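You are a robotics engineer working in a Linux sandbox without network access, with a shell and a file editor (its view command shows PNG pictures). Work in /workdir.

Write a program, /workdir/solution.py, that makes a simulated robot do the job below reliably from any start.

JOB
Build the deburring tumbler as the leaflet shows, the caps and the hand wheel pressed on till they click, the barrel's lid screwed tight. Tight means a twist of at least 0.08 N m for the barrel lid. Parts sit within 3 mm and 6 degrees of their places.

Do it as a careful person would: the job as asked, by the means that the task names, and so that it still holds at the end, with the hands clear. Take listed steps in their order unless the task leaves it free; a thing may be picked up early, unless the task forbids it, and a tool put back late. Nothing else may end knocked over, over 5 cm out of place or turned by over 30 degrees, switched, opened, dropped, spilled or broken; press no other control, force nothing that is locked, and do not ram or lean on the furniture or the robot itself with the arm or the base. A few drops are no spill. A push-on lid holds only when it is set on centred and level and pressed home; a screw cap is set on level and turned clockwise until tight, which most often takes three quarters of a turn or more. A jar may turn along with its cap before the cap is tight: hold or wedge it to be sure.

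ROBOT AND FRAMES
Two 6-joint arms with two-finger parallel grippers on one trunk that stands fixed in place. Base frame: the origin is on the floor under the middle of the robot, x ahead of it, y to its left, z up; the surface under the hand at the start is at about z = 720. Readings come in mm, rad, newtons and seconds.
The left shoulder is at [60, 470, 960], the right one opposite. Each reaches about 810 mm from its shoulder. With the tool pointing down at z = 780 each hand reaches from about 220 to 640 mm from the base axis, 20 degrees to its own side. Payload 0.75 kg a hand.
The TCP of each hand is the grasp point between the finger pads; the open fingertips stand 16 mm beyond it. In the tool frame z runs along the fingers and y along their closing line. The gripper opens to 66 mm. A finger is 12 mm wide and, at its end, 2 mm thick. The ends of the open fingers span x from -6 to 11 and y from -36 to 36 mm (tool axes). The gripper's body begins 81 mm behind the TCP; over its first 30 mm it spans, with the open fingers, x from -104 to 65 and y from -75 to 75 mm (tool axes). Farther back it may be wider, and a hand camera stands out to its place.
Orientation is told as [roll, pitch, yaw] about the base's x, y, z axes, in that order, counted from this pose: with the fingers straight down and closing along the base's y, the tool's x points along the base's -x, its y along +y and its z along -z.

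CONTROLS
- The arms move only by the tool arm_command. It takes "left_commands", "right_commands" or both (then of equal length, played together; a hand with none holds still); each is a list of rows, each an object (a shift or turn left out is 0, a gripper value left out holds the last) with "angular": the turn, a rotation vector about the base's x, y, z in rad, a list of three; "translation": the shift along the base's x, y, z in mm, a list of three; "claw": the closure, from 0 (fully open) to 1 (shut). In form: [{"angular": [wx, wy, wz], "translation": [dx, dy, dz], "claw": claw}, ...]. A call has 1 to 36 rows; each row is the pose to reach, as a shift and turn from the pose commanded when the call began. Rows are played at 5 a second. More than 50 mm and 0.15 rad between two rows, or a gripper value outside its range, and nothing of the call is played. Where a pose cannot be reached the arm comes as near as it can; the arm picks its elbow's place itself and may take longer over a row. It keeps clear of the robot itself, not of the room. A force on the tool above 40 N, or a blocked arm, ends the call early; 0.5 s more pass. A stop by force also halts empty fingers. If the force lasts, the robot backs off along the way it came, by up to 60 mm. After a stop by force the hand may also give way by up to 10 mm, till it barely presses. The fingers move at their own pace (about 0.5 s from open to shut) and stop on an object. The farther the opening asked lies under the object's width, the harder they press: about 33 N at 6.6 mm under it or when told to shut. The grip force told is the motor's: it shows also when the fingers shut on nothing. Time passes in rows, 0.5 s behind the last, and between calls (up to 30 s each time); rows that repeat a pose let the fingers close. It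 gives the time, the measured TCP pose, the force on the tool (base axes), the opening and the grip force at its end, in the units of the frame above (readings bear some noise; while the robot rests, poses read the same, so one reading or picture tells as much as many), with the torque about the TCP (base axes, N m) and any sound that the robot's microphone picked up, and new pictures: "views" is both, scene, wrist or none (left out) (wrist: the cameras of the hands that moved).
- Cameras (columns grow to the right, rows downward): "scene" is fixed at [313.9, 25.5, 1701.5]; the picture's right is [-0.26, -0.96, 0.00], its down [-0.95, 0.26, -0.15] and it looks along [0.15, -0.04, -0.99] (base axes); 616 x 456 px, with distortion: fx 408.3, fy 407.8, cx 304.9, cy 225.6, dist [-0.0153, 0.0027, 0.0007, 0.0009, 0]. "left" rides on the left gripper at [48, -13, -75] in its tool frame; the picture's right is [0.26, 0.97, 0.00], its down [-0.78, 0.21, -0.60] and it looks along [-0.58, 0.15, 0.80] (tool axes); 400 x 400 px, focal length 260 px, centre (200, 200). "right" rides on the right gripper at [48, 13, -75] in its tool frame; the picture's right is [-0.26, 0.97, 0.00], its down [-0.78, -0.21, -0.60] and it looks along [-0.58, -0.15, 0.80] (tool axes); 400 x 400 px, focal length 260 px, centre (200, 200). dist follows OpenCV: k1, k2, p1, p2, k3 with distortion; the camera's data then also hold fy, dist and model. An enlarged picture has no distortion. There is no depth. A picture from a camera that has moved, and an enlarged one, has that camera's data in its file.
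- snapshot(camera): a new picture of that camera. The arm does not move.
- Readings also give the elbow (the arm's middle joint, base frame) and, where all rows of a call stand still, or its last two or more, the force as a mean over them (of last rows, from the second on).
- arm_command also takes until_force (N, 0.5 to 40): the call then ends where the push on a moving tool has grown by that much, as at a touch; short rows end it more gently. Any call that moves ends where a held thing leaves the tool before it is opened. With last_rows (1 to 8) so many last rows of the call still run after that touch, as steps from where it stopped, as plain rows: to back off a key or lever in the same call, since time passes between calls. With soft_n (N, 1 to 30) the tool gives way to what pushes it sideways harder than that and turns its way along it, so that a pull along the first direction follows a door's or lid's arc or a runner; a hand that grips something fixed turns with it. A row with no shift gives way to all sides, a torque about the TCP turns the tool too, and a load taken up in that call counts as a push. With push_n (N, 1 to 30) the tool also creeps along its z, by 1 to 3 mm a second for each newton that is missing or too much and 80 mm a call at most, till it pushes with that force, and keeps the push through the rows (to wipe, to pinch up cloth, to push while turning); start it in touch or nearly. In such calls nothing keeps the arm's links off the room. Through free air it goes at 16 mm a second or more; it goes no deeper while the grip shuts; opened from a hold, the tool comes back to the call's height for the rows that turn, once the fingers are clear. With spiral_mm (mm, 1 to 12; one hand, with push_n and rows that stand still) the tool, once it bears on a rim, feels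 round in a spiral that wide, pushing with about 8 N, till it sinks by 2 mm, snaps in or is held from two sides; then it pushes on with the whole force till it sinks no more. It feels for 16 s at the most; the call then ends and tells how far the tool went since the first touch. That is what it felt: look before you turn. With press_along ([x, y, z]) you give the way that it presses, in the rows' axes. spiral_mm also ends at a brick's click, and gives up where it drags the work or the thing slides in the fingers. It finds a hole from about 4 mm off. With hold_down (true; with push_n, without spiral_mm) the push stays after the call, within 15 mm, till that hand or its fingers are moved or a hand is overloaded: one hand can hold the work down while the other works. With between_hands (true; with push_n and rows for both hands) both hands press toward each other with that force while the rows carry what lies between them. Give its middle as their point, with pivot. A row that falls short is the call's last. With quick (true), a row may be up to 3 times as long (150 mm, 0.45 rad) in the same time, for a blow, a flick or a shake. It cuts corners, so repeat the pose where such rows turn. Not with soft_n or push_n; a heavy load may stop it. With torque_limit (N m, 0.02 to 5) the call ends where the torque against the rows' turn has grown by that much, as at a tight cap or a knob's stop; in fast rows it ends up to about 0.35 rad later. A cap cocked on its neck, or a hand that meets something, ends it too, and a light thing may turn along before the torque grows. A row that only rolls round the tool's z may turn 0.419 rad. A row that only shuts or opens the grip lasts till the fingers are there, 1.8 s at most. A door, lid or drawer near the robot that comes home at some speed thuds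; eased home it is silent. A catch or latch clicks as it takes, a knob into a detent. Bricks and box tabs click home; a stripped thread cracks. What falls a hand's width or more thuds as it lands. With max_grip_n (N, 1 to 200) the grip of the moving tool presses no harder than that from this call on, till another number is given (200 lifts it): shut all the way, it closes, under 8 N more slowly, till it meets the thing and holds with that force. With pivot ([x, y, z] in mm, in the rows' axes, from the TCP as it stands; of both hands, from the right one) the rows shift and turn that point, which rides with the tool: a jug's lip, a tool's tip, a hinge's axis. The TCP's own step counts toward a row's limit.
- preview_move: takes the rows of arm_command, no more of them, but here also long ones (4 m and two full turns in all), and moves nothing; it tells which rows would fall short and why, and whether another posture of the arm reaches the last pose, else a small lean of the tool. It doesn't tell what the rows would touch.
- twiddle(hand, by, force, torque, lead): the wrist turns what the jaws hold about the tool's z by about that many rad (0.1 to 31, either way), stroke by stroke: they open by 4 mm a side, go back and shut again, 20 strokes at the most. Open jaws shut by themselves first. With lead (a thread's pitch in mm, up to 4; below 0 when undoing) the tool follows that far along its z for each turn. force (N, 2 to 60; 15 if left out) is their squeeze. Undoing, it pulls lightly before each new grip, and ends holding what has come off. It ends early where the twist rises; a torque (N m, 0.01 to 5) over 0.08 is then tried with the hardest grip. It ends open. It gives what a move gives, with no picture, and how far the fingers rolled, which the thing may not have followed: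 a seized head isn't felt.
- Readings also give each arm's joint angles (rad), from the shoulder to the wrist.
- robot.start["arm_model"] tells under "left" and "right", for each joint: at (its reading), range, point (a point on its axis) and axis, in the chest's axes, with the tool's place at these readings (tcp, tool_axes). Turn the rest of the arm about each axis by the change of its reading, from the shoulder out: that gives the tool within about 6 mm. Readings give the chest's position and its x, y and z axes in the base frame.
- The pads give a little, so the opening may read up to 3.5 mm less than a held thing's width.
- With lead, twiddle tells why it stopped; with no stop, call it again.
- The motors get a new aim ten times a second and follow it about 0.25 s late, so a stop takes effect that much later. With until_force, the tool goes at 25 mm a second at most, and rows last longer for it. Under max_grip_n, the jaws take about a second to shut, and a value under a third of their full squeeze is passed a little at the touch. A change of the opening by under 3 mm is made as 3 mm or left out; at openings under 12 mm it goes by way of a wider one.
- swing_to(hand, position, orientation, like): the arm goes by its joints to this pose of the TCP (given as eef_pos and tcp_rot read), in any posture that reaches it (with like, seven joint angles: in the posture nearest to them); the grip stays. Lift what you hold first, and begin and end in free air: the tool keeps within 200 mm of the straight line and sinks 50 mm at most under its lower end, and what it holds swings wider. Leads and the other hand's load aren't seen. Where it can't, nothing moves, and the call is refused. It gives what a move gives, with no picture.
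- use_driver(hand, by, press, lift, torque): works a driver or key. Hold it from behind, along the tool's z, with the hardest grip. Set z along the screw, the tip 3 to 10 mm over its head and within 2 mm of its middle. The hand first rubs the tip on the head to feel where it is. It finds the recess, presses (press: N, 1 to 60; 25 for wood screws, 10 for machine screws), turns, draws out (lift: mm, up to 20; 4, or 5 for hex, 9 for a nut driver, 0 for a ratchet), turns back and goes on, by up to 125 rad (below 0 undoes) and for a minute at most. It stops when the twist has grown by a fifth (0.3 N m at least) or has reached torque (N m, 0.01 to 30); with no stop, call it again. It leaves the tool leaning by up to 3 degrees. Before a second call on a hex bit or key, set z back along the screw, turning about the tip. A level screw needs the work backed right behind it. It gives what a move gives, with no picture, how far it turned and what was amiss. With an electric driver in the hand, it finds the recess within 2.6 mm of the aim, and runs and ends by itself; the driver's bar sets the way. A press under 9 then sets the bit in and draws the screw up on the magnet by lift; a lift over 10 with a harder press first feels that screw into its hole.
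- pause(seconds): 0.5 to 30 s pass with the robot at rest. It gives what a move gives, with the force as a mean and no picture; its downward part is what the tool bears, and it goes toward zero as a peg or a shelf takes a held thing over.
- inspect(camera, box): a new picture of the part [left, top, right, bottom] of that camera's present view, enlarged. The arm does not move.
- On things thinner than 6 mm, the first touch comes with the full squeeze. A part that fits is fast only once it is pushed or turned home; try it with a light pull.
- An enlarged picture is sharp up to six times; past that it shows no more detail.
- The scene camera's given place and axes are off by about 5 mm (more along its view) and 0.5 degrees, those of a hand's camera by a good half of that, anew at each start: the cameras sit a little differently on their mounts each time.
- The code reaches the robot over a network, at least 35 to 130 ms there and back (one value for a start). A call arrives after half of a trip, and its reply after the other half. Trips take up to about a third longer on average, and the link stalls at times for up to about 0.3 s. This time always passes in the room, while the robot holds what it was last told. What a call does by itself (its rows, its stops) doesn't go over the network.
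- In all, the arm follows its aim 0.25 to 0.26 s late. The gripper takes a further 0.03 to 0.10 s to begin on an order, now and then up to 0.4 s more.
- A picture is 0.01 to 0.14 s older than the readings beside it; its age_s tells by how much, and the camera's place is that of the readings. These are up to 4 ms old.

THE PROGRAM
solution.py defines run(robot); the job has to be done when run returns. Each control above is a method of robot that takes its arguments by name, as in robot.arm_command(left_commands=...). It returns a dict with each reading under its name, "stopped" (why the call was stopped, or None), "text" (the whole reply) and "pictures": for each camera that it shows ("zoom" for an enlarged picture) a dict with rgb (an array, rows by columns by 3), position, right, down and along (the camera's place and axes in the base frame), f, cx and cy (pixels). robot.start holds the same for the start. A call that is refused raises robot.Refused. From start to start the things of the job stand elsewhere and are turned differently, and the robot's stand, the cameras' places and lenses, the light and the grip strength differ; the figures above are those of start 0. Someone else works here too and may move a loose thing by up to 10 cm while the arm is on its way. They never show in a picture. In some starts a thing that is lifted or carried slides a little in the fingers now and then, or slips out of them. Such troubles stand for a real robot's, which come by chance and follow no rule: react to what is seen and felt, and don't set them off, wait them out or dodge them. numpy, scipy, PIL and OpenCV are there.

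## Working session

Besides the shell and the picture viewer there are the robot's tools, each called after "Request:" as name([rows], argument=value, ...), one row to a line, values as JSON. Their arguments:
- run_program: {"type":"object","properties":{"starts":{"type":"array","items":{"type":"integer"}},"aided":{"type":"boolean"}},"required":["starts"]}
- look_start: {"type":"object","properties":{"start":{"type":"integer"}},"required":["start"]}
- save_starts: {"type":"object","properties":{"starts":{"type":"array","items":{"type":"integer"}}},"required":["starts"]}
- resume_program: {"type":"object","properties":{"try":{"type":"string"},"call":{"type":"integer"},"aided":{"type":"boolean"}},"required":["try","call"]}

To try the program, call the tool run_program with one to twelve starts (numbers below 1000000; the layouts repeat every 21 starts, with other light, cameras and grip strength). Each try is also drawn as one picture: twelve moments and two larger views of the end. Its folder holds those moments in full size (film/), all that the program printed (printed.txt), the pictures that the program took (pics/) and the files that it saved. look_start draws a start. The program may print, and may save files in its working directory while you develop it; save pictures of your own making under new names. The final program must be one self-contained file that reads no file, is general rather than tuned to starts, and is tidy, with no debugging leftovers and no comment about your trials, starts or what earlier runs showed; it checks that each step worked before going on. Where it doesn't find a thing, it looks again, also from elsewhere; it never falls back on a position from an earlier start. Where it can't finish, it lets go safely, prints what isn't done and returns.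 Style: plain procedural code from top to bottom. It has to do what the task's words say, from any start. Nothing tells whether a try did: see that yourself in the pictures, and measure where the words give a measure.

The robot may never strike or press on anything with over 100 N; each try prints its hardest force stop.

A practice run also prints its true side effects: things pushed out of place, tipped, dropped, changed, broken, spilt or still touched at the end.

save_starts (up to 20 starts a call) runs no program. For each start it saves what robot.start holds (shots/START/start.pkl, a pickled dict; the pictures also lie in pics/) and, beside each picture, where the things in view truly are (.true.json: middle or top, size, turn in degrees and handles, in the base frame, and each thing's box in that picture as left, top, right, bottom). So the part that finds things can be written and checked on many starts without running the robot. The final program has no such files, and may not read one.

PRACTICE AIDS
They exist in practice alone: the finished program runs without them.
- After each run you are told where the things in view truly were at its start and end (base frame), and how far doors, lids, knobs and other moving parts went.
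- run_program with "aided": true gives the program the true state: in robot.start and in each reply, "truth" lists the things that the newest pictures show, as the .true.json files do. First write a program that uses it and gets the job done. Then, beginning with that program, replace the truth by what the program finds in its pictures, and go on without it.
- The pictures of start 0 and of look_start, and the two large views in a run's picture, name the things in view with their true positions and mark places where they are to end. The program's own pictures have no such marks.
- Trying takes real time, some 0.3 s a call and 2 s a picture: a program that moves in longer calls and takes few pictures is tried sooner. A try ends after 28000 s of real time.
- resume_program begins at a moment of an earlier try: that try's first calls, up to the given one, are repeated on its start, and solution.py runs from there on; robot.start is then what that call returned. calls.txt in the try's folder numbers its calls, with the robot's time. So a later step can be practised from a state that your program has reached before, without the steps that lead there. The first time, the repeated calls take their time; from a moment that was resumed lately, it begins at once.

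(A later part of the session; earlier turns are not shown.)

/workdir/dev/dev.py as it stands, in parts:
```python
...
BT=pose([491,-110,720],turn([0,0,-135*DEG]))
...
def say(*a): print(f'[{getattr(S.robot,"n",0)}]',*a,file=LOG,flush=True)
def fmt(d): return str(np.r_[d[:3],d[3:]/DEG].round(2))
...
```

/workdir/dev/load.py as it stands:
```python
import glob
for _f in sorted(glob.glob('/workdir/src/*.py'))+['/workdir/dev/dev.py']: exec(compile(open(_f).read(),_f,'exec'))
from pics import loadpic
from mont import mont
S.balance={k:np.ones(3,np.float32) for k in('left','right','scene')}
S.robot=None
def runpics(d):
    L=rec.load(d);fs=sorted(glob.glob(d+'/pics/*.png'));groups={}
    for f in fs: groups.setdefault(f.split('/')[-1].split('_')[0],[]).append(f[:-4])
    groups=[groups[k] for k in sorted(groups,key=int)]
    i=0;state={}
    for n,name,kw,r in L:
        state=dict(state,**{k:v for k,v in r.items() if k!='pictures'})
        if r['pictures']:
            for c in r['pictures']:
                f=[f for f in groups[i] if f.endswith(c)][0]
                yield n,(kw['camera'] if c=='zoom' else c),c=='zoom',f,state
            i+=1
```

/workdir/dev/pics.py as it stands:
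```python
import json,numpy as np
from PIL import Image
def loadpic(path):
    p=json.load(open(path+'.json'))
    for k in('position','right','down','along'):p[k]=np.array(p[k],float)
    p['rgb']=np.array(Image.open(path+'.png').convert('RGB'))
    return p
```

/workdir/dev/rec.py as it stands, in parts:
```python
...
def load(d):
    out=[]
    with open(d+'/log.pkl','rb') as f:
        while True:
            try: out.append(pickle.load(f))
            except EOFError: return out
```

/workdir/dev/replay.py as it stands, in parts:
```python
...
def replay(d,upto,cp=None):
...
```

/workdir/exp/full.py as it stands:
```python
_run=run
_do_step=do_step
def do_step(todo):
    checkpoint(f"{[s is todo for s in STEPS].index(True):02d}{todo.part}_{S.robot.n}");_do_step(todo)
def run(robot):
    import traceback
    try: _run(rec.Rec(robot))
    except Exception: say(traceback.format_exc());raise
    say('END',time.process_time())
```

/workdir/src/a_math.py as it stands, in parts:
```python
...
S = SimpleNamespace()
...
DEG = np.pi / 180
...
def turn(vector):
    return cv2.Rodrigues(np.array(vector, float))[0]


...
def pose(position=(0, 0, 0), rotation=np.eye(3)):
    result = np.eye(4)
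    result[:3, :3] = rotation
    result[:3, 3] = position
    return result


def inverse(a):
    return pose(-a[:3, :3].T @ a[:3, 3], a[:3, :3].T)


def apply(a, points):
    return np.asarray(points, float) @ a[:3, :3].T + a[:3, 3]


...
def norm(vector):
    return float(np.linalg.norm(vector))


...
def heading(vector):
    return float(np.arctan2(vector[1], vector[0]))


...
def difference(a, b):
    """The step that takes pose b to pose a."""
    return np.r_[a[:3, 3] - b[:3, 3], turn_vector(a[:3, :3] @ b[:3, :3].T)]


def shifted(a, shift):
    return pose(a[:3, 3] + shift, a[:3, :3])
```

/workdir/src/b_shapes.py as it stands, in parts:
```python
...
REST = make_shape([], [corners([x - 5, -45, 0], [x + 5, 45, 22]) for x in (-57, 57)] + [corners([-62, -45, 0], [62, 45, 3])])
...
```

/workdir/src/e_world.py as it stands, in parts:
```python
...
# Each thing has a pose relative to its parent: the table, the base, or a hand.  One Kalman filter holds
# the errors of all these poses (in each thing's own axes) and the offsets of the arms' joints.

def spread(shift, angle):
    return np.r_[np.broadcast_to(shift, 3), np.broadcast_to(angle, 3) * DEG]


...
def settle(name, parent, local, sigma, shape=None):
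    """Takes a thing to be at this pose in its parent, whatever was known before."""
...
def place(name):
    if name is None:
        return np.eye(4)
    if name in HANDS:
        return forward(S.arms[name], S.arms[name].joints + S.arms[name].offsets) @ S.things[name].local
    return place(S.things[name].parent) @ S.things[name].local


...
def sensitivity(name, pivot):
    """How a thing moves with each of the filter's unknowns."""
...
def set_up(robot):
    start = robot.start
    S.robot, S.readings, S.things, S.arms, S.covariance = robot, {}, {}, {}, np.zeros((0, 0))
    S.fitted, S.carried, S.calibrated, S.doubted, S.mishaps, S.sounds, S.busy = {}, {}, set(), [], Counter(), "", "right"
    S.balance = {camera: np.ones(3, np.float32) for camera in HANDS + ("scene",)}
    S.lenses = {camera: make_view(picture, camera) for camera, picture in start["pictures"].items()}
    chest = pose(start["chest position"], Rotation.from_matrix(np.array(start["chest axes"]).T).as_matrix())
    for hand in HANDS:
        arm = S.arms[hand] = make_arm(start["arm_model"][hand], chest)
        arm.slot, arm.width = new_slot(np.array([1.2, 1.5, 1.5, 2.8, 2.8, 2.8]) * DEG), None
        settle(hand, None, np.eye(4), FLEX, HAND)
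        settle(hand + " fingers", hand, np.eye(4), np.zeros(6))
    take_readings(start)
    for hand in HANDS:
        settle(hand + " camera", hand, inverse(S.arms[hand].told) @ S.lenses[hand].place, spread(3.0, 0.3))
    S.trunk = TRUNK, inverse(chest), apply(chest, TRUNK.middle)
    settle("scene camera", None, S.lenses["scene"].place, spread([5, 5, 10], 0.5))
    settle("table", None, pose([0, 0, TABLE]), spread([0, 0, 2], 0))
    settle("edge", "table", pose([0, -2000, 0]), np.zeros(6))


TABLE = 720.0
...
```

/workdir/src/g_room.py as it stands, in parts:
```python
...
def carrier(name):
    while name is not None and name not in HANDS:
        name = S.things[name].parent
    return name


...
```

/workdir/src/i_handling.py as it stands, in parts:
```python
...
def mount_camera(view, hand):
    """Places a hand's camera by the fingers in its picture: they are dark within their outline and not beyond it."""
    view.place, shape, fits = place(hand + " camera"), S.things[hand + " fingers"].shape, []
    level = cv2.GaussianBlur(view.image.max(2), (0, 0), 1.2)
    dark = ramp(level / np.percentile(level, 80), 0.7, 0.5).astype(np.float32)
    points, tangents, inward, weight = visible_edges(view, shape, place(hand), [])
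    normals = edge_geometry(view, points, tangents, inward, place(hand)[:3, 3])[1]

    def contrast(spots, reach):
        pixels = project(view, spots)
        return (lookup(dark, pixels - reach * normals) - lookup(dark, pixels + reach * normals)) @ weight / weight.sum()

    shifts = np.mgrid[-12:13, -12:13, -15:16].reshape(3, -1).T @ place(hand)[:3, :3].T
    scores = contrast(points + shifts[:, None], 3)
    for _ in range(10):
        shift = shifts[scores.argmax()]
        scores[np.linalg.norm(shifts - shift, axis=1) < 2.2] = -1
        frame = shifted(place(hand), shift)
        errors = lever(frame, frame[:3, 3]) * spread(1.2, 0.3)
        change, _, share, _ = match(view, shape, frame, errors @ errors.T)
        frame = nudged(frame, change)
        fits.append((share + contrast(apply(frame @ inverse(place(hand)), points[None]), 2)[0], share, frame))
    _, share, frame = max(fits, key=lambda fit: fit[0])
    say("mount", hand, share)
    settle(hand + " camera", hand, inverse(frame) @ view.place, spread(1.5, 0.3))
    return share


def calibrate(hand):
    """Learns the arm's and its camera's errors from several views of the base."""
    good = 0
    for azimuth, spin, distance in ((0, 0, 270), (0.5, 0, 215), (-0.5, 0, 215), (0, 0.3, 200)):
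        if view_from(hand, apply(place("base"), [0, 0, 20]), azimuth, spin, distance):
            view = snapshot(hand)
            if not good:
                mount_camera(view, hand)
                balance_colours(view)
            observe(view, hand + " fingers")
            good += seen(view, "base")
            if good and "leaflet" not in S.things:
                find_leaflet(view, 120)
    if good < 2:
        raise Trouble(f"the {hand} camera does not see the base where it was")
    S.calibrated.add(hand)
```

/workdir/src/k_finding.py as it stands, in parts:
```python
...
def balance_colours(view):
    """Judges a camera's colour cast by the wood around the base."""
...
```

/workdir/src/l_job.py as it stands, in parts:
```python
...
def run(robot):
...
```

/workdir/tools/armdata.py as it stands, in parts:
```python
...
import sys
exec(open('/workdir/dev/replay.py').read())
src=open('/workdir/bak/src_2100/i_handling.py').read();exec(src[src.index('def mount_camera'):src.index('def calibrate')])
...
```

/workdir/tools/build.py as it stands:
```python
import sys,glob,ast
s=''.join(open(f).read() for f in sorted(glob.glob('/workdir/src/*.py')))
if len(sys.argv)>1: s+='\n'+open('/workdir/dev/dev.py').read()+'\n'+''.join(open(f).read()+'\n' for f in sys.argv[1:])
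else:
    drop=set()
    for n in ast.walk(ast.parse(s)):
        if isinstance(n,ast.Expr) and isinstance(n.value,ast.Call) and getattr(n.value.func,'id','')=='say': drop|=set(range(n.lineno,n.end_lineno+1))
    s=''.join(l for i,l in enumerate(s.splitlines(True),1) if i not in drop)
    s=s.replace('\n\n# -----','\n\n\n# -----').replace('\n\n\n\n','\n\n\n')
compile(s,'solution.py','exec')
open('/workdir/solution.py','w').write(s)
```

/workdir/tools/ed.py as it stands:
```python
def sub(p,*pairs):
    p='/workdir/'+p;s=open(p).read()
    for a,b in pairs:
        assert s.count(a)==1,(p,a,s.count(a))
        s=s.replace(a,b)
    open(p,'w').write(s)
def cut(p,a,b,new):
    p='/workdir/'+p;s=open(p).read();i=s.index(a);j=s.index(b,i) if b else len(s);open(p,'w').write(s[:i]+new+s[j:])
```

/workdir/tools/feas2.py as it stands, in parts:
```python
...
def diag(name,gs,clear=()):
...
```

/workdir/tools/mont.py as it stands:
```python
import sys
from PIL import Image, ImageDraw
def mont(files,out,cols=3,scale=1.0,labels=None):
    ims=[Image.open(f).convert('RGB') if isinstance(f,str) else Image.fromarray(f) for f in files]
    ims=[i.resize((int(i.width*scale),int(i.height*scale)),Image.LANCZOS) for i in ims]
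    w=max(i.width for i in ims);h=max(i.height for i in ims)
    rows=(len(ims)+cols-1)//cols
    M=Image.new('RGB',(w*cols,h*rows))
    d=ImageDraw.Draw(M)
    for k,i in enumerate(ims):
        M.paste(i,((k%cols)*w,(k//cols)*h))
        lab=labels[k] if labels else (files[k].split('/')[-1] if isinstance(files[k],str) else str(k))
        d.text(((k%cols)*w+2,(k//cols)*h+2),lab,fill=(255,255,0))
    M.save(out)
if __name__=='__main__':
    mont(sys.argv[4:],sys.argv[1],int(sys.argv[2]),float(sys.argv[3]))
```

```bash
cd /workdir && python3 tools/armfit.py 054_start207 054_start208 054_start210 | grep -A1 cost | cut -c1-170; python3 - <<'EOF'
exec(open('/workdir/dev/load.py').read())
for d in ('054_start205','054_start207','054_start208','054_start210'):
    D,arms,_=pickle.load(open(f'/workdir/runs/{d}/arm.pkl','rb'))
    for x in D[:10]+D[-1:]: print(d,x['n'],x['hand'],fmt(difference(x['est'],BT)),x['offsets']/DEG)
EOF
```

```text
054_start205 40 left [16.09 10.76 -0.31  0.   -0.    1.09] [-2.26 -0.03 -0.25  2.22  0.06 -0.98]
054_start205 42 left [16.15 10.68 -0.66  0.   -0.    1.07] [-2.36  0.02 -0.18  2.45 -0.03 -1.27]
054_start205 44 left [16.02 10.82 -0.54  0.   -0.    1.14] [-2.31  0.12 -0.37  2.4   0.14 -1.08]
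054_start205 46 left [16.   10.84 -0.6   0.   -0.    1.16] [-2.31  0.1  -0.33  2.42  0.11 -1.08]
054_start205 50 right [15.25 10.02 -0.9   0.01 -0.01  1.14] [ 1.18  3.55 -5.31 -5.15  1.58  1.15]
054_start205 52 right [14.41  9.51 -0.36  0.01 -0.01  0.94] [ 1.41  3.61 -5.88 -5.14  2.47  1.72]
054_start205 54 right [14.26  9.21 -0.19  0.01 -0.01  1.04] [ 1.31  3.61 -5.96 -5.17  2.6   1.44]
054_start205 56 right [14.2   9.15 -0.1   0.01 -0.01  1.04] [ 1.33  3.61 -6.01 -5.19  2.67  1.48]
054_start205 73 right [14.01  8.99 -0.54  0.01 -0.01  0.98] [ 1.33  3.6  -5.89 -5.19  2.56  1.53]
054_start205 84 right [14.01  8.99 -0.54  0.01 -0.01  0.98] [ 1.33  3.6  -5.89 -5.19  2.56  1.53]
054_start205 559 right [ 9.81  4.74 -0.02  0.02 -0.01  0.32] [ 1.46  2.19 -3.65 -5.11  1.63  2.36]
054_start207 39 left [ 3.45 -1.38 -0.05  0.    0.   -0.02] [ 1.53 -0.3   0.73 -2.   -3.17  2.53]
054_start207 41 left [ 3.54 -1.5   0.2   0.    0.01 -0.03] [ 1.48 -0.22  0.53 -1.94 -2.96  2.46]
054_start207 43 left [ 3.94 -1.94  0.24  0.01  0.01 -0.21] [ 1.43 -0.31  0.76 -1.98 -3.22  2.19]
054_start207 45 left [ 3.98 -1.98  0.24  0.01  0.01 -0.23] [ 1.43 -0.32  0.78 -2.   -3.22  2.21]
054_start207 49 right [ 3.65 -2.02  0.1   0.01  0.   -0.31] [-1.58  0.47 -0.86  2.08  1.64 -5.55]
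054_start207 51 right [ 3.37 -2.14  0.35  0.    0.   -0.38] [-1.71  0.55 -1.22  2.36  2.13 -5.73]
054_start207 53 right [ 3.35 -2.18  0.34  0.01  0.01 -0.37] [-1.73  0.59 -1.29  2.32  2.25 -5.76]
054_start207 55 right [ 3.33 -2.2   0.41  0.01  0.01 -0.37] [-1.71  0.61 -1.32  2.31  2.27 -5.7 ]
054_start207 74 right [ 2.85 -2.47  0.63  0.    0.01 -0.49] [-1.68  0.45 -1.21  2.36  2.29 -5.61]
054_start207 86 right [ 2.84 -2.46  0.62  0.    0.01 -0.5 ] [-1.69  0.45 -1.22  2.38  2.3  -5.61]
054_start207 559 right [ 1.68 -4.44  0.11  0.01 -0.01 -0.92] [-1.68  0.05 -0.29  2.3   1.71 -4.97]
054_start208 45 left [ 6.61 -0.17 -0.63 -0.   -0.01 -0.08] [-1.14  1.33 -2.24  0.48  2.25 -2.75]
054_start208 47 left [ 6.34  0.32 -0.37 -0.   -0.01 -0.14] [-1.12  1.36 -2.47  0.46  2.45 -2.8 ]
054_start208 49 left [ 6.03  0.54 -0.46  0.   -0.01  0.04] [-1.02  1.53 -2.87  0.47  2.96 -2.55]
054_start208 53 right [ 5.69  0.27 -0.62  0.   -0.01  0.02] [-0.19  1.37 -2.03 -1.4   1.6  -2.01]
054_start208 55 right [ 5.3   0.05 -0.28  0.   -0.01 -0.08] [-0.14  1.4  -2.33 -1.28  2.06 -1.85]
054_start208 57 right [ 5.26 -0.02 -0.21  0.   -0.01 -0.05] [-0.13  1.39 -2.35 -1.34  2.11 -1.83]
054_start208 59 right [ 5.26 -0.02 -0.17  0.   -0.01 -0.05] [-0.12  1.39 -2.36 -1.35  2.12 -1.82]
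054_start208 77 right [ 3.99 -1.04  0.5  -0.   -0.01 -0.2 ] [-0.06  0.96 -1.86 -1.37  1.9  -1.65]
054_start208 88 right [ 3.51 -1.43  0.43  0.   -0.01 -0.24] [-0.05  0.89 -1.71 -1.37  1.81 -1.57]
054_start208 124 right [ 2.63 -0.62 -0.13  0.   -0.02 -0.02] [ 0.03  0.87 -1.55 -1.29  1.67 -1.73]
054_start208 558 left [ 0.2  -1.36  0.21  0.   -0.03 -0.1 ] [-0.49  0.73 -1.49  0.46  2.32 -2.27]
054_start210 48 left [ 1.06 10.57 -0.1   0.   -0.   -0.03] [-1.46 -1.4   2.08  1.86  0.15 -1.54]
054_start210 50 left [ 1.4   9.8  -0.72  0.01 -0.    0.19] [-1.3  -1.3   2.16  1.8  -0.11 -0.93]
054_start210 52 left [ 1.64  9.52 -0.37  0.01 -0.    0.16] [-1.28 -1.23  2.01  1.68  0.05 -1.02]
054_start210 56 right [ 1.64  9.43 -0.23  0.01 -0.    0.17] [ 0.99  0.45 -0.48 -0.04 -2.1   0.14]
054_start210 58 right [ 1.51  9.29 -0.35  0.01 -0.    0.17] [ 1.06  0.4  -0.57 -0.05 -1.76  0.25]
054_start210 60 right [ 1.44  9.15 -0.2   0.01 -0.    0.21] [ 1.11  0.43 -0.68 -0.2  -1.62  0.29]
054_start210 62 right [ 1.43  9.14 -0.21  0.01 -0.    0.21] [ 1.13  0.45 -0.71 -0.24 -1.58  0.31]
054_start210 79 right [ 0.97  8.66  0.21  0.01 -0.    0.24] [ 1.13  0.27 -0.61 -0.24 -1.52  0.21]
054_start210 94 right [ 1.01  8.68  0.27  0.01 -0.    0.26] [ 1.11  0.26 -0.62 -0.23 -1.49  0.14]
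054_start210 200 right [ 1.89  8.07 -2.08  0.01 -0.    0.3 ] [ 1.    0.5  -0.66 -0.2  -1.68 -0.05]
054_start210 546 right [ 1.83  7.05 -0.89  0.01 -0.01  0.64] [ 0.94  0.19 -0.32 -0.2  -1.72 -0.37]Traceback (most recent call last):
  File "/workdir/tools/armfit.py", line 18, in <module>
    Ws=[W(x) for x in D]
        ~^^^
  File "/workdir/tools/armfit.py", line 17, in W
    return np.linalg.cholesky(np.linalg.inv(C)).T
           ~~~~~~~~~~~~~~~~~~^^^^^^^^^^^^^^^^^^
    r = gufunc(a, signature=signature)
    raise LinAlgError("Matrix is not positive definite")
numpy.linalg.LinAlgError: Matrix is not positive definite
```

```bash
cd /workdir && cat > /tmp/q.py <<'EOF'
exec(open('/workdir/dev/load.py').read())
import re
E=[];seenS=set()
for f in sorted(glob.glob('/workdir/runs/0[3-5]*/cp_00pan*.pkl')):
    n,d=pickle.load(open(f,'rb'))
    if n>80: continue
    S.__dict__.update(d)
    r=f.split('/')[-2]
    if r.split('_')[1] in seenS: continue
    seenS.add(r.split('_')[1])
    L=rec.load('/workdir/runs/'+r);tr=[t for t in (L[0][3].get('truth') or []) if t['name']=='tumbler base']
    if not tr: continue
    B=place('base');e=B[:2,3]-tr[0]['centre'][:2]
    sl=sensitivity('base',B[:3,3]);sd=np.sqrt(np.diag(sl@S.covariance@sl.T))
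    p=L[0][3]['pictures']['scene'];C0=pose(p['position'],Rotation.from_matrix(np.c_[p['right'],p['down'],p['along']]).as_matrix())
    raw=C0@inverse(place('scene camera'))@B
    # where the ray to the base hits the table for the given camera
    o=C0[:3,3];v=raw[:3,3]-o;hit=o+v*(720-o[2])/v[2]
    E.append(np.r_[e,hit[:2]-tr[0]['centre'][:2],sd[:2],S.arms['right'].offsets/DEG,S.arms['left'].offsets/DEG])
    if norm(e)>11: print(r,tr[0]['centre'],e,hit[:2]-tr[0]['centre'][:2],sd[:2],S.arms['right'].offsets/DEG)
E=np.array(E);print(len(E),'mean',E.mean(0),'\nsd',E.std(0))
EOF
python3 /tmp/q.py; grep -n "def find_base" -A45 src/k_finding.py
```

```text
054_start205 [491.0, -110.0, 730.0] [14.2   9.15] [22.08 11.82] [0.95 0.96] [ 1.33  3.61 -6.01 -5.19  2.67  1.49]
054_start212 [491.0, -110.0, 730.0] [-6.35  9.07] [-12.49  16.28] [0.97 0.94] [ 0.77 -0.07 -0.26  1.63 -0.15 -0.31]
38 mean [ 0.75  0.43  0.88  0.64  0.95  0.93  0.24  0.28 -0.5  -0.89  0.4  -0.12 -0.3   0.34 -0.74  0.47  0.7  -1.61] 
sd [4.26 4.63 6.67 7.6  0.01 0.02 1.11 0.97 1.55 2.6  1.39 2.38 1.2  1.23 2.29 2.39 2.29 2.13]
73:def find_base(view):
74-    """The base is the blue patch of its size.  An arrow marks its front side, which else is taken to face the robot."""
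75-    view.place = place(view.camera + " camera")
76-    red, _, blue = cv2.split(cv2.GaussianBlur(view.image, (0, 0), 1.0) + 4)
77-    bluish = (blue - red) / (blue + red)
78-    for points, _ in patches(view, bluish > np.median(bluish) + 0.2, 20):
79-        centre, (length, width), angle = cv2.minAreaRect(points)
80-        if abs(max(length, width) - 180) > 22 or abs(min(length, width) - 116) > 20:
81-            continue
82-        frame = on_table([*centre, place("table")[2, 3]], turn(Z * (angle + 90 * (width > length)) * DEG))
83-        settle("base", "table", frame, spread([6, 6, 0.03], [0.03, 0.03, 3]), BASE)
84-        balance_colours(view)
85-        if view.camera == "scene":
86-            view = base_view()
87-        if not seen(view, "base", 0.4):
88-            return False
89-        facing = place("base")[:3, 1] @ unit(place("base")[:3, 3] - S.arms["left"].shoulder)
90-        if arrow_at(view, [-66, 43, 0]) > arrow_at(view, [66, -43, 0]) + 0.25 * facing:
91-            relabel("base", pose(rotation=turn(Z * np.pi)))
92-        return True
93-    return False
94-
95-
96-def seek_base():
97-    """Looks for the base with the scene camera, and failing that with each hand's."""
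98-    if find_base(scene_view()):
99-        return
100-    for hand, side in zip(HANDS, (0, -150)):
101-        found = view_from(hand, np.array([480, side, TABLE]), 0, 0, 320) and find_base(snapshot(hand))
102-        park(hand)
103-        if found:
104-            if hand not in S.calibrated:
105-                stir("base", spread([12, 12, 0], [0, 0, 2]))
106-            balance_colours(scene_view())
107-            observe(base_view(), "base")
108-            return
109-    raise Trouble("the base is not to be seen")
110-
111-
112-def sides(points):
113-    """Start, direction and length of the straight sides of a patch, which lies to their left."""
114-    ends = cv2.approxPolyDP(points, 7, True)[::int(np.sign(cv2.contourArea(points, True))), 0].astype(float)
115-    ends = np.c_[ends, np.full(len(ends), place("table")[2, 3])]
116-    return [(a, unit(b - a), norm(b - a)) for a, b in zip(ends, np.roll(ends, -1, axis=0))]
117-
118-
```

```bash
cd /workdir && cp -r src bak/src_2200 && grep -n '"table"\|\.local\|"edge"\|scene camera' src/[f-l]*.py | cut -c1-190; sed -n 1,72p src/k_finding.py
```

```text
src/f_motion.py:24:    flange = target @ inverse(S.things[hand].local)
src/f_motion.py:113:        now = forward(S.arms[hand], path[-1] + S.arms[hand].offsets) @ S.things[hand].local
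src/g_room.py:44:    local = apply(inverse(place("edge")), points)
src/g_room.py:90:    """Takes a hand out of the way, and out of the scene camera's sight of the table."""
src/g_room.py:99:    camera = pose(rotation=rotation) @ S.things[hand + " camera"].local
src/h_planning.py:182:    abreast, spots = apply(inverse(place("edge")), place("base")[:3, 3])[0], []
src/h_planning.py:185:            spot = place("edge") @ pose([abreast + x, y, 0])
src/h_planning.py:195:    part, now = kind(name), inverse(place("table")) @ place(name)
src/h_planning.py:225:    for name in sorted(names, key=lambda name: -apply(inverse(place("edge")), middle(name))[1]):
src/i_handling.py:16:    """Makes sure that the scene camera shows no bare wood where a thing should stand; it tells of each spot once."""
src/i_handling.py:83:    rotation = turn(Y * turn_vector(thing.local[:3, :3] @ ideal[:3, :3].T)[1]) @ ideal[:3, :3]
src/i_handling.py:84:    thing.local = pose(apply(thing.local, spot) * [1, 0, 1] - rotation @ spot, rotation)
src/i_handling.py:85:    about_pads = lever(thing.local, PAD)
src/i_handling.py:94:    root = np.linalg.solve(lever(S.things[name].local, PAD), np.c_[np.diag(sigma), slide])
src/i_handling.py:110:    say("hold", name, found, fmt(difference(S.things[name].local, inverse(S.carried[hand].grip.tool))))
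src/i_handling.py:118:    slid = S.things[name].local @ S.carried[carrier(name)].grip.tool
src/i_handling.py:149:    let_go(name, "table", S.carried[hand].grip.opening)
src/i_handling.py:150:    put(name, "table", pose(np.r_[place(name)[:2, 3], spot[2, 3]], spot[:3, :3]), spread([0.5, 0.5, 0.03], 0.03))
src/i_handling.py:165:            effort, side = easiest(hand, name, spot, inverse(S.things[name].local), plan.grip.width + 5)
src/j_fitting.py:132:        arm.wish = joints_for(hand, shifted(forward(arm, arm.wish + arm.offsets) @ S.things[hand].local, -drift), arm.wish)
src/j_fitting.py:178:    heel, pads, goal = [-23, 0, 0], apply(inverse(S.things[name].local), PAD), shifted(goal, -X)
src/j_fitting.py:266:    return -S.things["barrel"].local[2, 3]
src/k_finding.py:15:    return inverse(place("table")) @ pose(position, rotation)
src/k_finding.py:36:            points = on_level(view, contour[:, 0], place("table")[2, 3] + height)[:, :2].astype(np.float32)
src/k_finding.py:54:    """A picture from the scene camera: all of its view, or the part that holds the points."""
src/k_finding.py:56:    view.place = place("scene camera")
src/k_finding.py:82:        frame = on_table([*centre, place("table")[2, 3]], turn(Z * (angle + 90 * (width > length)) * DEG))
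src/k_finding.py:83:        settle("base", "table", frame, spread([6, 6, 0.03], [0.03, 0.03, 3]), BASE)
src/k_finding.py:97:    """Looks for the base with the scene camera, and failing that with each hand's."""
src/k_finding.py:115:    ends = np.c_[ends, np.full(len(ends), place("table")[2, 3])]
src/k_finding.py:125:    settle("edge", "table", on_table(start, turn(Z * heading(along))), np.zeros(6))
src/k_finding.py:135:            if shortest < length < 460 and 70 < behind < 330 and along @ place("edge")[:3, 0] > 0.8 \
src/k_finding.py:140:        settle("leaflet", "table", on_table(start + along * max(length / 2, 202), turn(Z * heading(along))), np.zeros(6), LEAFLET)
src/k_finding.py:168:        spot = np.r_[centre, place("table")[2, 3] + 20]
src/k_finding.py:169:        if apply(inverse(place("edge")), spot)[1] > 0 and norm(spot - place("base")[:3, 3]) < 550:
src/k_finding.py:195:        frame = pose(Z * (place("table")[2, 3] + 20 * (part in ROLLERS)), turn(Z * (direction + yaw * DEG)) @ RESTS[part][0])
src/k_finding.py:224:            put(name, "table", frame, spread([4, 4, 0.3 if part in ROLLERS else 0.03], [0.03, 0.03, 4 * (part not in ROUND)]))
src/k_finding.py:229:        settle("rest", "table", pose(centre * [1, 1, 0], turn(Z * heading(place("drive")[:3, 2]))), np.zeros(6), REST)
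src/k_finding.py:280:    adopt(name, "table")
src/k_finding.py:289:    heights = np.full(spots.shape[:-1], place("table")[2, 3])
src/k_finding.py:313:        keep = (levels + turned[:, 2].min() > place("table")[2, 3] + 0.5) | (index < flat)
src/k_finding.py:342:    """Pictures of the spot where a part is thought to be, from the scene camera and from two sides."""
src/k_finding.py:366:        flat = shifted(resting(part, turn_onto(rotation @ up, Z) @ rotation), [*centre[:2], place("table")[2, 3]])
src/k_finding.py:369:    put(name, "table", frame, sigma)
src/k_finding.py:380:    for spot in sorted(spots, key=lambda spot: norm(spot - last))[:3] + [np.r_[last[:2], place("table")[2, 3] + 20]]:
src/k_finding.py:381:        put(name, "table", pose(spot - shape.middle), np.zeros(6))
src/l_job.py:133:    """Whether a fitted part is at its place; if the scene camera denies that, the right hand's camera decides."""
src/l_job.py:148:    """Whether the scene camera shows a loose part where it was thought to be."""
src/l_job.py:152:    if S.things[name].parent != "table":

# ---------------------------------------------------------------- finding things

# For each kind of part: its colour, and the least and the most area that shows it from above.
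KINDS = {"barrel": ("yellow", 1200, 9000), "pan": ("pale", 3000, 9500), "drive": ("red", 700, 2600),
         "idle": ("grey", 1100, 3600), "wheel": ("black", 600, 2200), "lid": ("black", 400, 1600),
         "cap": ("orange", 180, 2200), "block": ("pale", 90, 2600)}
ALIKE = {"wheel": "lid", "lid": "wheel"}
PARTS = ["barrel", "pan", "drive", "idle", "wheel", "lid"] + [f"{part} {n}" for part in ("cap", "block") for n in range(1, 5)]
WORK_AREA = corners([-400, -190, 0], [330, 200, 0])


def on_table(position, rotation):
    """A pose relative to the table, from a position and axes in the robot's frame."""
    return inverse(place("table")) @ pose(position, rotation)


def outline(view, shape, where):
    mask = np.zeros(view.image.shape[:2], np.uint8)
    for body in shape.bodies:
        points = apply(where, body)
        if apply(inverse(view.place), points)[:, 2].min() > 5:
            cv2.fillConvexPoly(mask, cv2.convexHull(np.round(project(view, points) * 8).astype(np.int32)), 1, shift=3)
    return mask


def grown(mask, pixels):
    return cv2.dilate(mask, cv2.getStructuringElement(cv2.MORPH_ELLIPSE, (2 * int(pixels) + 1,) * 2))


def patches(view, mask, height):
    """The outline and the area of each patch of a mask, laid on a level over the table.  What is far off is left out."""
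    result, steep = [], unit(rays(view, np.indices(mask.shape)[::-1].transpose(1, 2, 0)))[..., 2] < -0.3
    for contour in cv2.findContours((mask * steep).astype(np.uint8), cv2.RETR_EXTERNAL, cv2.CHAIN_APPROX_SIMPLE)[0]:
        if len(contour) > 3:
            points = on_level(view, contour[:, 0], place("table")[2, 3] + height)[:, :2].astype(np.float32)
            result.append((points, cv2.contourArea(points)))
    return sorted(result, key=lambda patch: -patch[1])


def balance_colours(view):
    """Judges a camera's colour cast by the wood around the base."""
    spots = np.array([[x, y, 0] for x in range(-260, 261, 10) for y in range(-160, 161, 10) if abs(x) > 110 or abs(y) > 80])
    view.place = place(view.camera + " camera")
    pixels = project(view, apply(place("base"), spots))
    colours = lookup(cv2.blur(view.image, (3, 3)), pixels[in_frame(view, pixels)][None])[0] + 1
    colours = colours[colours[:, 1] > 0.6 * np.median(colours[:, 1])]
    factors = (WOOD / np.median(colours / colours[:, 1:2], axis=0)).astype(np.float32)
    S.balance[view.camera] = S.balance[view.camera] * factors
    view.image, view.maps = view.image * factors, {}


def scene_view(points=None):
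    """A picture from the scene camera: all of its view, or the part that holds the points."""
    view = snapshot("scene") if points is None else close_up("scene", points)
    view.place = place("scene camera")
    return view


def base_view():
    return scene_view(apply(place("base"), corners([-110, -60, 0], [110, 60, 60])))


def arrow_at(view, spot):
    """How much a spot on the base looks like its arrow: yellow, with blue all round."""
    view.place = place(view.camera + " camera")
    middle_ring, outer_ring = (project(view, apply(place("base"), circle(radius, 20, (1, 0), (0, 1))[None, :, :3] + spot))
                               for radius in (2, 12))
    warm = 1 - lookup(likeness(view, "blue"), middle_ring) - lookup(likeness(view, "grey"), middle_ring)
    return max(warm.mean(), 0) * lookup(likeness(view, "blue"), outer_ring).mean() ** 2
```

```bash
cd /workdir && cat src/l_job.py
```

```text
# ---------------------------------------------------------------- the job

def step(part, goal, fit, opening, way=Z, hand="right", coming=None):
    """A step of the leaflet: the part's place on the base, how it is fitted, and the pose in which it comes."""
    return SimpleNamespace(part=part, goal=goal, fit=fit, opening=opening, way=way, hand=hand, coming=coming)


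LID = pose(BARREL[:3, 3] - LID_HOME * X, turn(X * 45 * DEG) @ BARREL[:3, :3])
STEPS = [
    step("pan", pose([0, 0, 10]), sink_pan, 66),
    *[step("block", pose([x, y, 10]), sink_block, 30) for x, y in SOCKETS[::-1]],
    step("drive", shifted(LYING, [0, -21, 47.4]), lay_roller, 26),
    step("idle", shifted(LYING, [0, 21, 47.4]), lay_roller, 26),
    *[step("cap", pose([x, y, 47]), click_cap, 36) for x, y in SOCKETS],
    step("wheel", pose([91, -21, 47.3], turn(X * np.pi) @ LYING[:3, :3]), push_wheel, 54, X),
    step("barrel", BARREL, lay_barrel, 66, coming=swivelled(BARREL, [0, 0, 66], SLANT)),
    step("lid", LID, screw_lid, 48, -X, "left", shifted(LID, [-10, 0, 4]))]


def steps_left():
    return [todo for todo in STEPS if not any(todo is done for done in S.fitted.values())]


def misfit(name, goal):
    """How far a part is from its place, as a share of what is allowed."""
    now = inverse(place("base")) @ place(name)
    angle = angle_between(now[:3, 2], goal[:3, 2])
    if name == "idle":
        angle = min(angle, np.pi - angle)
    elif kind(name) not in ROUND + ROLLERS:
        angle = max(angle, abs(wrap(heading(now[:3, 0]) - heading(goal[:3, 0]), np.pi)))
    centre = S.things[name].shape.middle
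    return max(norm(apply(now, centre) - apply(goal, centre)) / 3, angle / (6 * DEG))


def in_place(view, name):
    """Whether a picture shows a fitted part at its place; None if it cannot tell.

    A part that is fast on another may lean with that, and is still fitted.
    """
    allowed = 4 if kind(name) in ("cap", "wheel") or "lid" in S.fitted else 1.45
    share = observe(view, name, 0.4, [stirred(name, spread(size, 1.5 * size)) for size in (1, 3)])
    say("in place", name, share, round(misfit(name, S.fitted[name].goal), 2), inbase(name))
    return None if share is None or 0.25 < share < 0.4 else share >= 0.4 and misfit(name, S.fitted[name].goal) < allowed


def fix_in_place(name):
    """A part that is seated is where its seat holds it."""
    if kind(name) not in ("barrel", "lid"):
        settle(name, "base", S.fitted[name].goal, spread([0.4, 0.4, 0.5], 0.5))


def fit_held(todo, name, goal):
    """Fits a held part, in up to three tries."""
    for _ in range(3):
        if todo.fit(name, goal):
            return
        say("FIT FAILED", name)
        if todo.hand not in S.carried:
            raise Trouble(f"the {name} is not fast")
        relax(todo.hand)
        if clicked():
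            return
        move(todo.hand, shifted(place(todo.hand), place("base")[:3, :3] @ todo.way * 15))
        shake(name, spread([0.7, 0.1, 0.7], [0.2, 5, 0.2]))
    raise Trouble(f"the {name} does not go into its place")


def do_step(todo):
    names = [name for name in loose_parts() if kind(name) == todo.part]
    if not names:
        raise Trouble(f"no {todo.part} is to be seen")
    if todo.part == "lid" and misfit("lid", todo.goal) < 3:
        if not screw_lid_on("lid", todo.goal):
            raise Trouble("the lid is not tight")
        S.fitted["lid"] = todo
        return
    fallen = [name for name in names if S.mishaps[name] > 1]
    plan = fetch(todo.hand, fallen or names, place("base") @ (todo.goal if todo.coming is None else todo.coming))
    name, plan.step, S.sounds = plan.name, todo, ""
    fit_held(todo, name, inverse(place("base")) @ plan.goal if todo.coming is None else todo.goal)
    S.fitted[name] = todo
    if carrier(name):
        let_go(name, "base", todo.opening)
        view = hand_view(todo.hand)
        observe(view, "base")
        if not in_place(view, name) and not clicked():
            raise Trouble(f"the {name} is not seen at its place")
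        fix_in_place(name)
    say("done", name, true(name))


def free_hand(hand):
    """Puts back what a hand carries, lets go of anything else, and parks the hand."""
    arm, plan = S.arms[hand], S.carried.get(hand)
    relax(hand)
    if plan and plan.step and clicked():
        S.fitted[plan.name] = plan.step
    elif plan:
        try:
            put_back(plan)
        except (Trouble, S.robot.Refused) as trouble:
            print(f"The {plan.name} was not put back:", trouble)
            say("TROUBLE in put_back", trouble)
            S.mishaps[plan.name] = 2
    S.carried.pop(hand, None)
    if arm.width < 60:
        set_claw(hand, arm.width + 10)
    for name in load_of(hand):
        adopt(name, "base")
    if min(hand_gaps(place(hand), arm.width, obstacles(hand))) < 10:
        move(hand, backed(place(hand), 35))
    park(hand)


def check_base():
    if "base" in S.things:
        stir("base", spread([0.7, 0.7, 0], [0, 0, 0.4]))
    if not ("base" in S.things and seen(base_view(), "base", 0.35)):
        seek_base()
    if not S.calibrated:
        find_surroundings()


def held_down(todo):
    """Whether a part that was fitted later keeps this one in its place."""
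    above = {"pan": ROLLERS, "block": ROLLERS, "drive": ("cap",), "idle": ("cap",)}.get(todo.part, ())
    return any(other.part in above and other.goal[1, 3] * todo.goal[1, 3] >= 0 for other in S.fitted.values())


def still_fitted(name, view):
    """Whether a fitted part is at its place; if the scene camera denies that, the right hand's camera decides."""
    fix_in_place(name)
    if held_down(S.fitted[name]) or in_place(view, name) is not False:
        return True
    for azimuth in (0.5, -0.5):
        fix_in_place(name)
        if view_from("right", middle(name), azimuth, 0, 190):
            closer = hand_view("right")
            observe(closer, "base")
            if in_place(closer, name):
                return True
    return False


def still_there(name):
    """Whether the scene camera shows a loose part where it was thought to be."""
    if name not in S.things or not S.things[name].shape or S.mishaps[name] > 1:
        return False
    view = scene_view(apply(place(name), np.vstack(S.things[name].shape.bodies)))
    if S.things[name].parent != "table":
        return seen(view, name, 0.4, [stirred(name, spread(size, 1.5 * size)) for size in (0.5, 3)])
    return seen(view, name, 0.5, pushes(name, (1.5, 2))) and agreement(view, kind(name), place(name), in_the_way(view, name)) > 0.3


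def survey():
    """Finds the base and the loose parts afresh, and checks what has been fitted."""
    check_base()
    view = base_view()
    for name in list(S.fitted)[::-1]:
        if still_fitted(name, view):
            fix_in_place(name)
        else:
            del S.fitted[name]
    park("right")
    last = {name: forget(name) for name in PARTS if name not in S.fitted and not still_there(name)}
    lost = [name for name in last if S.mishaps[name] < 2]
    lost = lost and find_parts(lost, scene_view(apply(place("base"), WORK_AREA)))
    for hand in HANDS:
        if hand not in S.calibrated:
            calibrate(hand)
            park(hand)
            find_surroundings()
    for name in search_table(lost):
        track_down(name, last[name])
    search_table([name for name in last if S.mishaps[name] > 1 and not track_down(name, last[name])])
    if "drive" in loose_parts():
        orient_drive()
    for name in loose_parts():
        for todo in steps_left()[:1]:
            if kind(name) == todo.part and todo.part not in ("cap", "wheel", "lid") and misfit(name, todo.goal) < 0.8:
                adopt(name, "base")
                S.fitted[name] = todo
    say("survey", [(name, inbase(name)) for name in loose_parts()])


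def lean_of_blocks():
    """How far the caps stand beside their places, at the most."""
    view, caps = base_view(), [name for name in S.fitted if kind(name) == "cap"]
    observe(view, "base")
    for name in caps:
        fix_in_place(name)
        in_place(view, name)
    say("lean", [offset(name, S.fitted[name].goal).round(1) for name in caps])
    return max(norm(offset(name, S.fitted[name].goal)[:2]) for name in caps)


def sits_true():
    """Whether the barrel lies between the flanges on upright blocks.  If not, it is lifted and set down again."""
    upright = lean_of_blocks() < 2
    good = np.all(abs(face_barrel() - 0.7 * Z) < [2.5, 2.2, 2]) and upright
    if not good:
        grip_barrel()
        let_go("barrel", "base", 66)
    park("right")
    return good


def run(robot):
    set_up(robot)
    setbacks, finished = [], False
    while not finished and len(setbacks) < 30 and setbacks.count(len(steps_left())) < 6:
        try:
            for hand in HANDS:
                free_hand(hand)
            survey()
            finished = not steps_left() and sits_true()
            for todo in steps_left():
                do_step(todo)
        except (Trouble, robot.Refused) as trouble:
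            print("Trouble:", trouble)
            say("TROUBLE", trouble)
        setbacks.append(len(steps_left()))
    for hand in () if finished else HANDS:
        try:
            free_hand(hand)
        except (Trouble, robot.Refused) as trouble:
            print("Trouble:", trouble)
    undone = ", ".join(todo.part for todo in steps_left()) or "setting the barrel true on the rollers"
    print("The tumbler is built." if finished else f"Not done: {undone}")
```

```bash
cd /workdir && grep -n "def put\b" -A4 src/*.py; sed -n 190,233p src/h_planning.py; sed -n 226,232p src/k_finding.py; sed -n 36,50p src/g_room.py
```

```text
src/k_finding.py:268:def put(name, parent, where, sigma):
src/k_finding.py-269-    """Takes a part to be at a pose; its errors are given in the robot's axes."""
src/k_finding.py-270-    settle(name, parent, inverse(place(parent)) @ where, np.zeros(6))
src/k_finding.py-271-    S.things[name].shape = SHAPES[kind(name)]
src/k_finding.py-272-    stir(name, sigma)
    return [spot[1:] for spot in sorted(spots, key=lambda spot: spot[0])]


def choose_detour(hand, name, goal):
    """The best way to put a part where the hand can take it on to its goal, or else a quarter turn nearer to that."""
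    part, now = kind(name), inverse(place("table")) @ place(name)
    standing = part in MOVING_GRIPS and now[2, 2] > 0.995 and abs(now[2, 3]) < 2
    choices = MOVING_GRIPS[part] if standing else turning_grips(name)
    options = takings(HANDS, name, place(name), choices)
    for rank, rest in enumerate(RESTS[part][:1 if standing else None] if options else ()):
        plans = []
        for spot, stages in free_spots(name, rest):
            for stage in stages:
                plan = choose(name, options, stage)
                if plan and rank:
                    nearer = spot @ resting(part, ON_SIDE if rest is OVERTURNED else UPRIGHT)
                    onward = choose(name, takings(["right"], name, stage, choices), nearer)
                else:
                    onward = plan and choose_fitting(hand, name, stage, goal)
                if onward:
                    plan.effort, plan.detour = plan.effort + onward.effort + 0.5 + 5 * rank, True
                    plans.append(plan)
            if len(plans) >= 8:
                break
        if plans:
            return min(plans, key=lambda plan: plan.effort)
    return None


def choose_way(hand, names, goal):
    """A way to bring one of these parts to the goal, straight or by a detour.

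    Those farthest back go first, before the growing tumbler stands in the way.
    """
    plans = []
    for name in sorted(names, key=lambda name: -apply(inverse(place("edge")), middle(name))[1]):
        plans += filter(None, [choose_fitting(hand, name, place(name), goal)])
        if all(plan.effort > 4 and kind(name) not in ROLLERS for plan in plans):
            plans += filter(None, [choose_detour(hand, name, goal)])
        if any(plan.effort < 7 for plan in plans):
            break
    if not plans:
        raise Trouble(f"no grip takes the {kind(names[0])} to its place")
    return min(plans, key=lambda plan: plan.effort)
        missing += wanted[len(found):]
    if "rest" not in S.things and set(ROLLERS) <= set(loose_parts()):
        centre = (place("drive")[:3, 3] + place("idle")[:3, 3]) / 2
        settle("rest", "table", pose(centre * [1, 1, 0], turn(Z * heading(place("drive")[:3, 2]))), np.zeros(6), REST)
    return missing


            if len(near):
                local = apply(back, near)
                most = min([most] + [(local @ planes[:, :3].T + planes[:, 3]).max(1).min() for planes in shape.solids])
    return float(most)


def over_table(points):
    """How far the points keep above the table, or beyond its near edge."""
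    local = apply(inverse(place("edge")), points)
    return np.maximum(local[:, 2], -local[:, 1] - 8).min()


def hand_gaps(tool, width, things):
    """The room around the fingers and around the rest of the hand, in a pose of the tool."""
    fingers, body = apply(tool, cloud(finger_shape(round(width)))), apply(tool, cloud(HAND))
```

```bash
cd /workdir && python3 - <<'EOF'
exec(open('/workdir/tools/ed.py').read())
sub('src/e_world.py',('''    settle("scene camera", None, S.lenses["scene"].place, spread([5, 5, 10], 0.5))
    settle("table", None, pose([0, 0, TABLE]), spread([0, 0, 2], 0))
''','''    settle("table", None, pose([0, 0, TABLE]), spread([7, 7, 2], [0, 0, 0.5]))
    settle("scene camera", "table", shifted(S.lenses["scene"].place, -TABLE * Z), spread([5, 5, 10], 0.5))
'''),('''# the errors of all these poses (in each thing's own axes) and the offsets of the arms' joints.
''','''# the errors of all these poses (in each thing's own axes) and the offsets of the arms' joints.  The scene
# camera counts as part of the table, so that what it shows is only as sure to the arms as its own place.
'''))
sub('src/k_finding.py',('''        centre = (place("drive")[:3, 3] + place("idle")[:3, 3]) / 2
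        settle("rest", "table", pose(centre * [1, 1, 0], turn(Z * heading(place("drive")[:3, 2]))), np.zeros(6), REST)
''','''        drive, idle = S.things["drive"].local, S.things["idle"].local
        rest = pose((drive[:3, 3] + idle[:3, 3]) * [0.5, 0.5, 0], turn(Z * heading(drive[:3, 2])))
        settle("rest", "table", rest, np.zeros(6), REST)
'''))
sub('src/i_handling.py',('''        fits.append((share + contrast(apply(frame @ inverse(place(hand)), points[None]), 2)[0], share, frame))
    _, share, frame = max(fits, key=lambda fit: fit[0])
    say("mount", hand, share)
    settle(hand + " camera", hand, inverse(frame) @ view.place, spread(1.5, 0.3))
    return share
''','''        fits.append((share + contrast(apply(frame @ inverse(place(hand)), points[None]), 2)[0], frame))
    settle(hand + " camera", hand, inverse(max(fits, key=lambda fit: fit[0])[1]) @ view.place, spread(1.5, 0.3))
'''),('''                balance_colours(view)
            observe(view, hand + " fingers")
''','''                balance_colours(view)
                covariance = S.covariance.copy()
                observe(view, "base")
                S.covariance = covariance
            observe(view, hand + " fingers")
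'''),('''    """Learns the arm's and its camera's errors from several views of the base."""
''','''    """Learns the arm's and its camera's errors from several views of the base.

    The first fit is a long step, so it only serves as the start of a second one.
    """
'''))
EOF
cat > tools/innov.py <<'EOF'
"""replays runs to a call; prints the hands' innovations.  usage: upto run..."""
import sys,os
exec(open('/workdir/dev/replay.py').read())
if os.environ.get('OLD'):
    for f in ('e_world','i_handling','k_finding'): exec(open(f'/workdir/bak/src_2200/{f}.py').read())
    _observe=observe
if os.environ.get('X'): exec(os.environ['X'])
def observe(view,name,*a,**k):
    c=view.camera+' camera';rel=inverse(place(c))@place(name)
    sh=_observe(view,name,*a,**k)
    if view.camera!='scene' and 'fingers' not in name and not carrier(name): D.append((S.robot.n,view.camera[0],name,sh or 0,norm(difference(place(name),place(c)@rel)[:3])))
    return sh
for d in sys.argv[2:]:
    D=[]
    try: replay('/workdir/runs/'+d,int(sys.argv[1]))
    except Exception as e: print('ended',repr(e))
    print(d,'base',fmt(difference(place('base'),BT)),'R',S.arms['right'].offsets/DEG,'L',S.arms['left'].offsets/DEG)
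    print('   ',' '.join(f'{n}{h}:{nm[:2]} {s:.2f}/{e:.1f}' for n,h,nm,s,e in D))
EOF
R="054_start205 054_start212 054_start210"; (python3 tools/innov.py 140 $R > /tmp/a1.txt 2>&1 &  OLD=1 python3 tools/innov.py 140 $R > /tmp/a2.txt 2>&1; wait); echo NEW; cat /tmp/a1.txt; echo OLD; cat /tmp/a2.txt
```

```text
NEW
Trouble: the pan is not between the fingers
054_start205 base [ 0.34 -1.51 -0.66  0.01 -0.    0.29] R [ 1.59  0.72 -0.8  -5.11  0.63  2.47] L [-0.62  0.23 -0.57  2.32  0.28 -0.36]
    40l:ba 0.85/15.9 40l:ba 0.85/0.8 42l:ba 0.90/0.6 44l:ba 0.92/0.6 46l:ba 0.92/0.6 50r:ba 0.95/21.9 50r:ba 0.95/0.5 52r:ba 0.95/0.5 54r:ba 0.86/0.7 56r:ba 0.89/0.4 61r:pa 0.67/1.5 66r:pa 0.66/0.5
Trouble: the pan is not seen in the fingers as it was taken
ended KeyError('right')
054_start212 base [-3.22  3.29  0.57  0.01 -0.    0.13] R [ 0.19 -0.47  0.32  1.48 -0.38 -0.6 ] L [-0.77 -0.4   0.65  1.32  1.29 -2.07]
    39l:ba 0.84/19.1 39l:ba 0.84/0.9 41l:ba 0.93/1.3 43l:ba 0.92/1.6 45l:ba 0.92/0.2 49r:ba 0.94/11.1 49r:ba 0.94/0.4 51r:ba 0.92/1.7 53r:ba 0.87/0.5 55r:ba 0.89/0.6 60r:pa 0.78/2.8 69r:pa 0.79/1.2 76r:ba 0.84/1.6
Trouble: the block 2 has slid in the fingers
054_start210 base [ 1.65  2.96 -1.3   0.   -0.    0.23] R [ 0.6  -0.22  0.56 -0.21 -2.09 -0.29] L [-0.91 -0.01 -0.1   1.63  0.69 -0.62]
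    48l:ba 0.87/12.3 48l:ba 0.87/0.7 50l:ba 0.89/2.0 52l:ba 0.90/2.1 56r:ba 0.95/9.6 56r:ba 0.95/0.3 58r:ba 0.96/1.2 60r:ba 0.91/0.3 62r:ba 0.90/0.4 67r:pa 0.73/2.6 72r:pa 0.83/0.6 79r:ba 0.99/2.3 94r:ba 0.92/0.7 94r:pa 0.91/1.2 97l:bl 0.94/1.0 106l:bl 0.90/0.5 118l:bl 0.96/1.3 121r:bl 0.88/1.3 127r:bl 0.87/0.2
OLD
Trouble: the pan is not seen at its place
054_start205 base [13.77  8.58 -1.46  0.01 -0.01  0.94] R [ 1.34  3.49 -5.55 -5.2   2.31  1.53] L [-2.06  0.2  -0.36  2.42  0.03 -1.04]
    40l:ba 0.85/15.9 42l:ba 0.90/1.6 44l:ba 0.92/0.9 46l:ba 0.92/0.6 50r:ba 0.95/27.2 52r:ba 0.95/3.4 54r:ba 0.85/2.3 56r:ba 0.88/0.6 61r:pa 0.59/2.2 66r:pa 0.35/0.2 73r:ba 0.38/0.7 84r:ba 0.39/0.0 84r:pa 0.90/2.3 105l:bl 0.97/0.5 110l:bl 0.91/0.4 123l:bl 0.98/0.5 126r:bl 0.80/3.8 131r:bl 0.58/0.7 138r:ba 0.90/1.8
054_start212 base [-5.66  7.98 -0.22  0.01 -0.    0.36] R [ 0.78 -0.2   0.01  1.47 -0.42 -0.27] L [-0.8  -1.37  2.66  1.34  0.51 -1.89]
    39l:ba 0.84/19.4 41l:ba 0.93/2.2 43l:ba 0.92/2.0 45l:ba 0.92/0.5 49r:ba 0.94/17.7 51r:ba 0.92/1.8 53r:ba 0.87/0.9 55r:ba 0.89/0.5 60r:pa 0.80/2.9 69r:pa 0.79/0.7 76r:ba 0.85/1.4 87r:ba 0.97/0.6 87r:pa 0.89/2.0 90l:bl 0.89/2.5 95l:bl 0.87/1.7 107l:bl 0.95/0.8 110r:bl 0.93/3.8 116r:bl 0.88/0.6 123r:ba 0.87/1.1 137r:ba 0.85/1.0
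Trouble: the block 2 has slid in the fingers
054_start210 base [ 1.54  8.22 -0.67  0.01 -0.    0.26] R [ 1.02  0.34 -0.62 -0.19 -1.59  0.02] L [-1.2  -0.88  1.43  1.69  0.26 -0.85]
    48l:ba 0.87/12.4 50l:ba 0.90/2.6 52l:ba 0.90/2.0 56r:ba 0.95/18.8 58r:ba 0.96/1.8 60r:ba 0.91/1.0 62r:ba 0.90/0.3 67r:pa 0.87/3.0 72r:pa 0.77/0.3 79r:ba 0.99/0.8 94r:ba 0.91/0.6 94r:pa 0.95/1.5 97l:bl 0.94/1.1 106l:bl 0.89/1.1 118l:bl 0.96/1.7 121r:bl 0.88/1.4 127r:bl 0.87/0.3
```

```bash
cd /workdir && python3 tools/build.py exp/full.py
```

```text
(no output)
```

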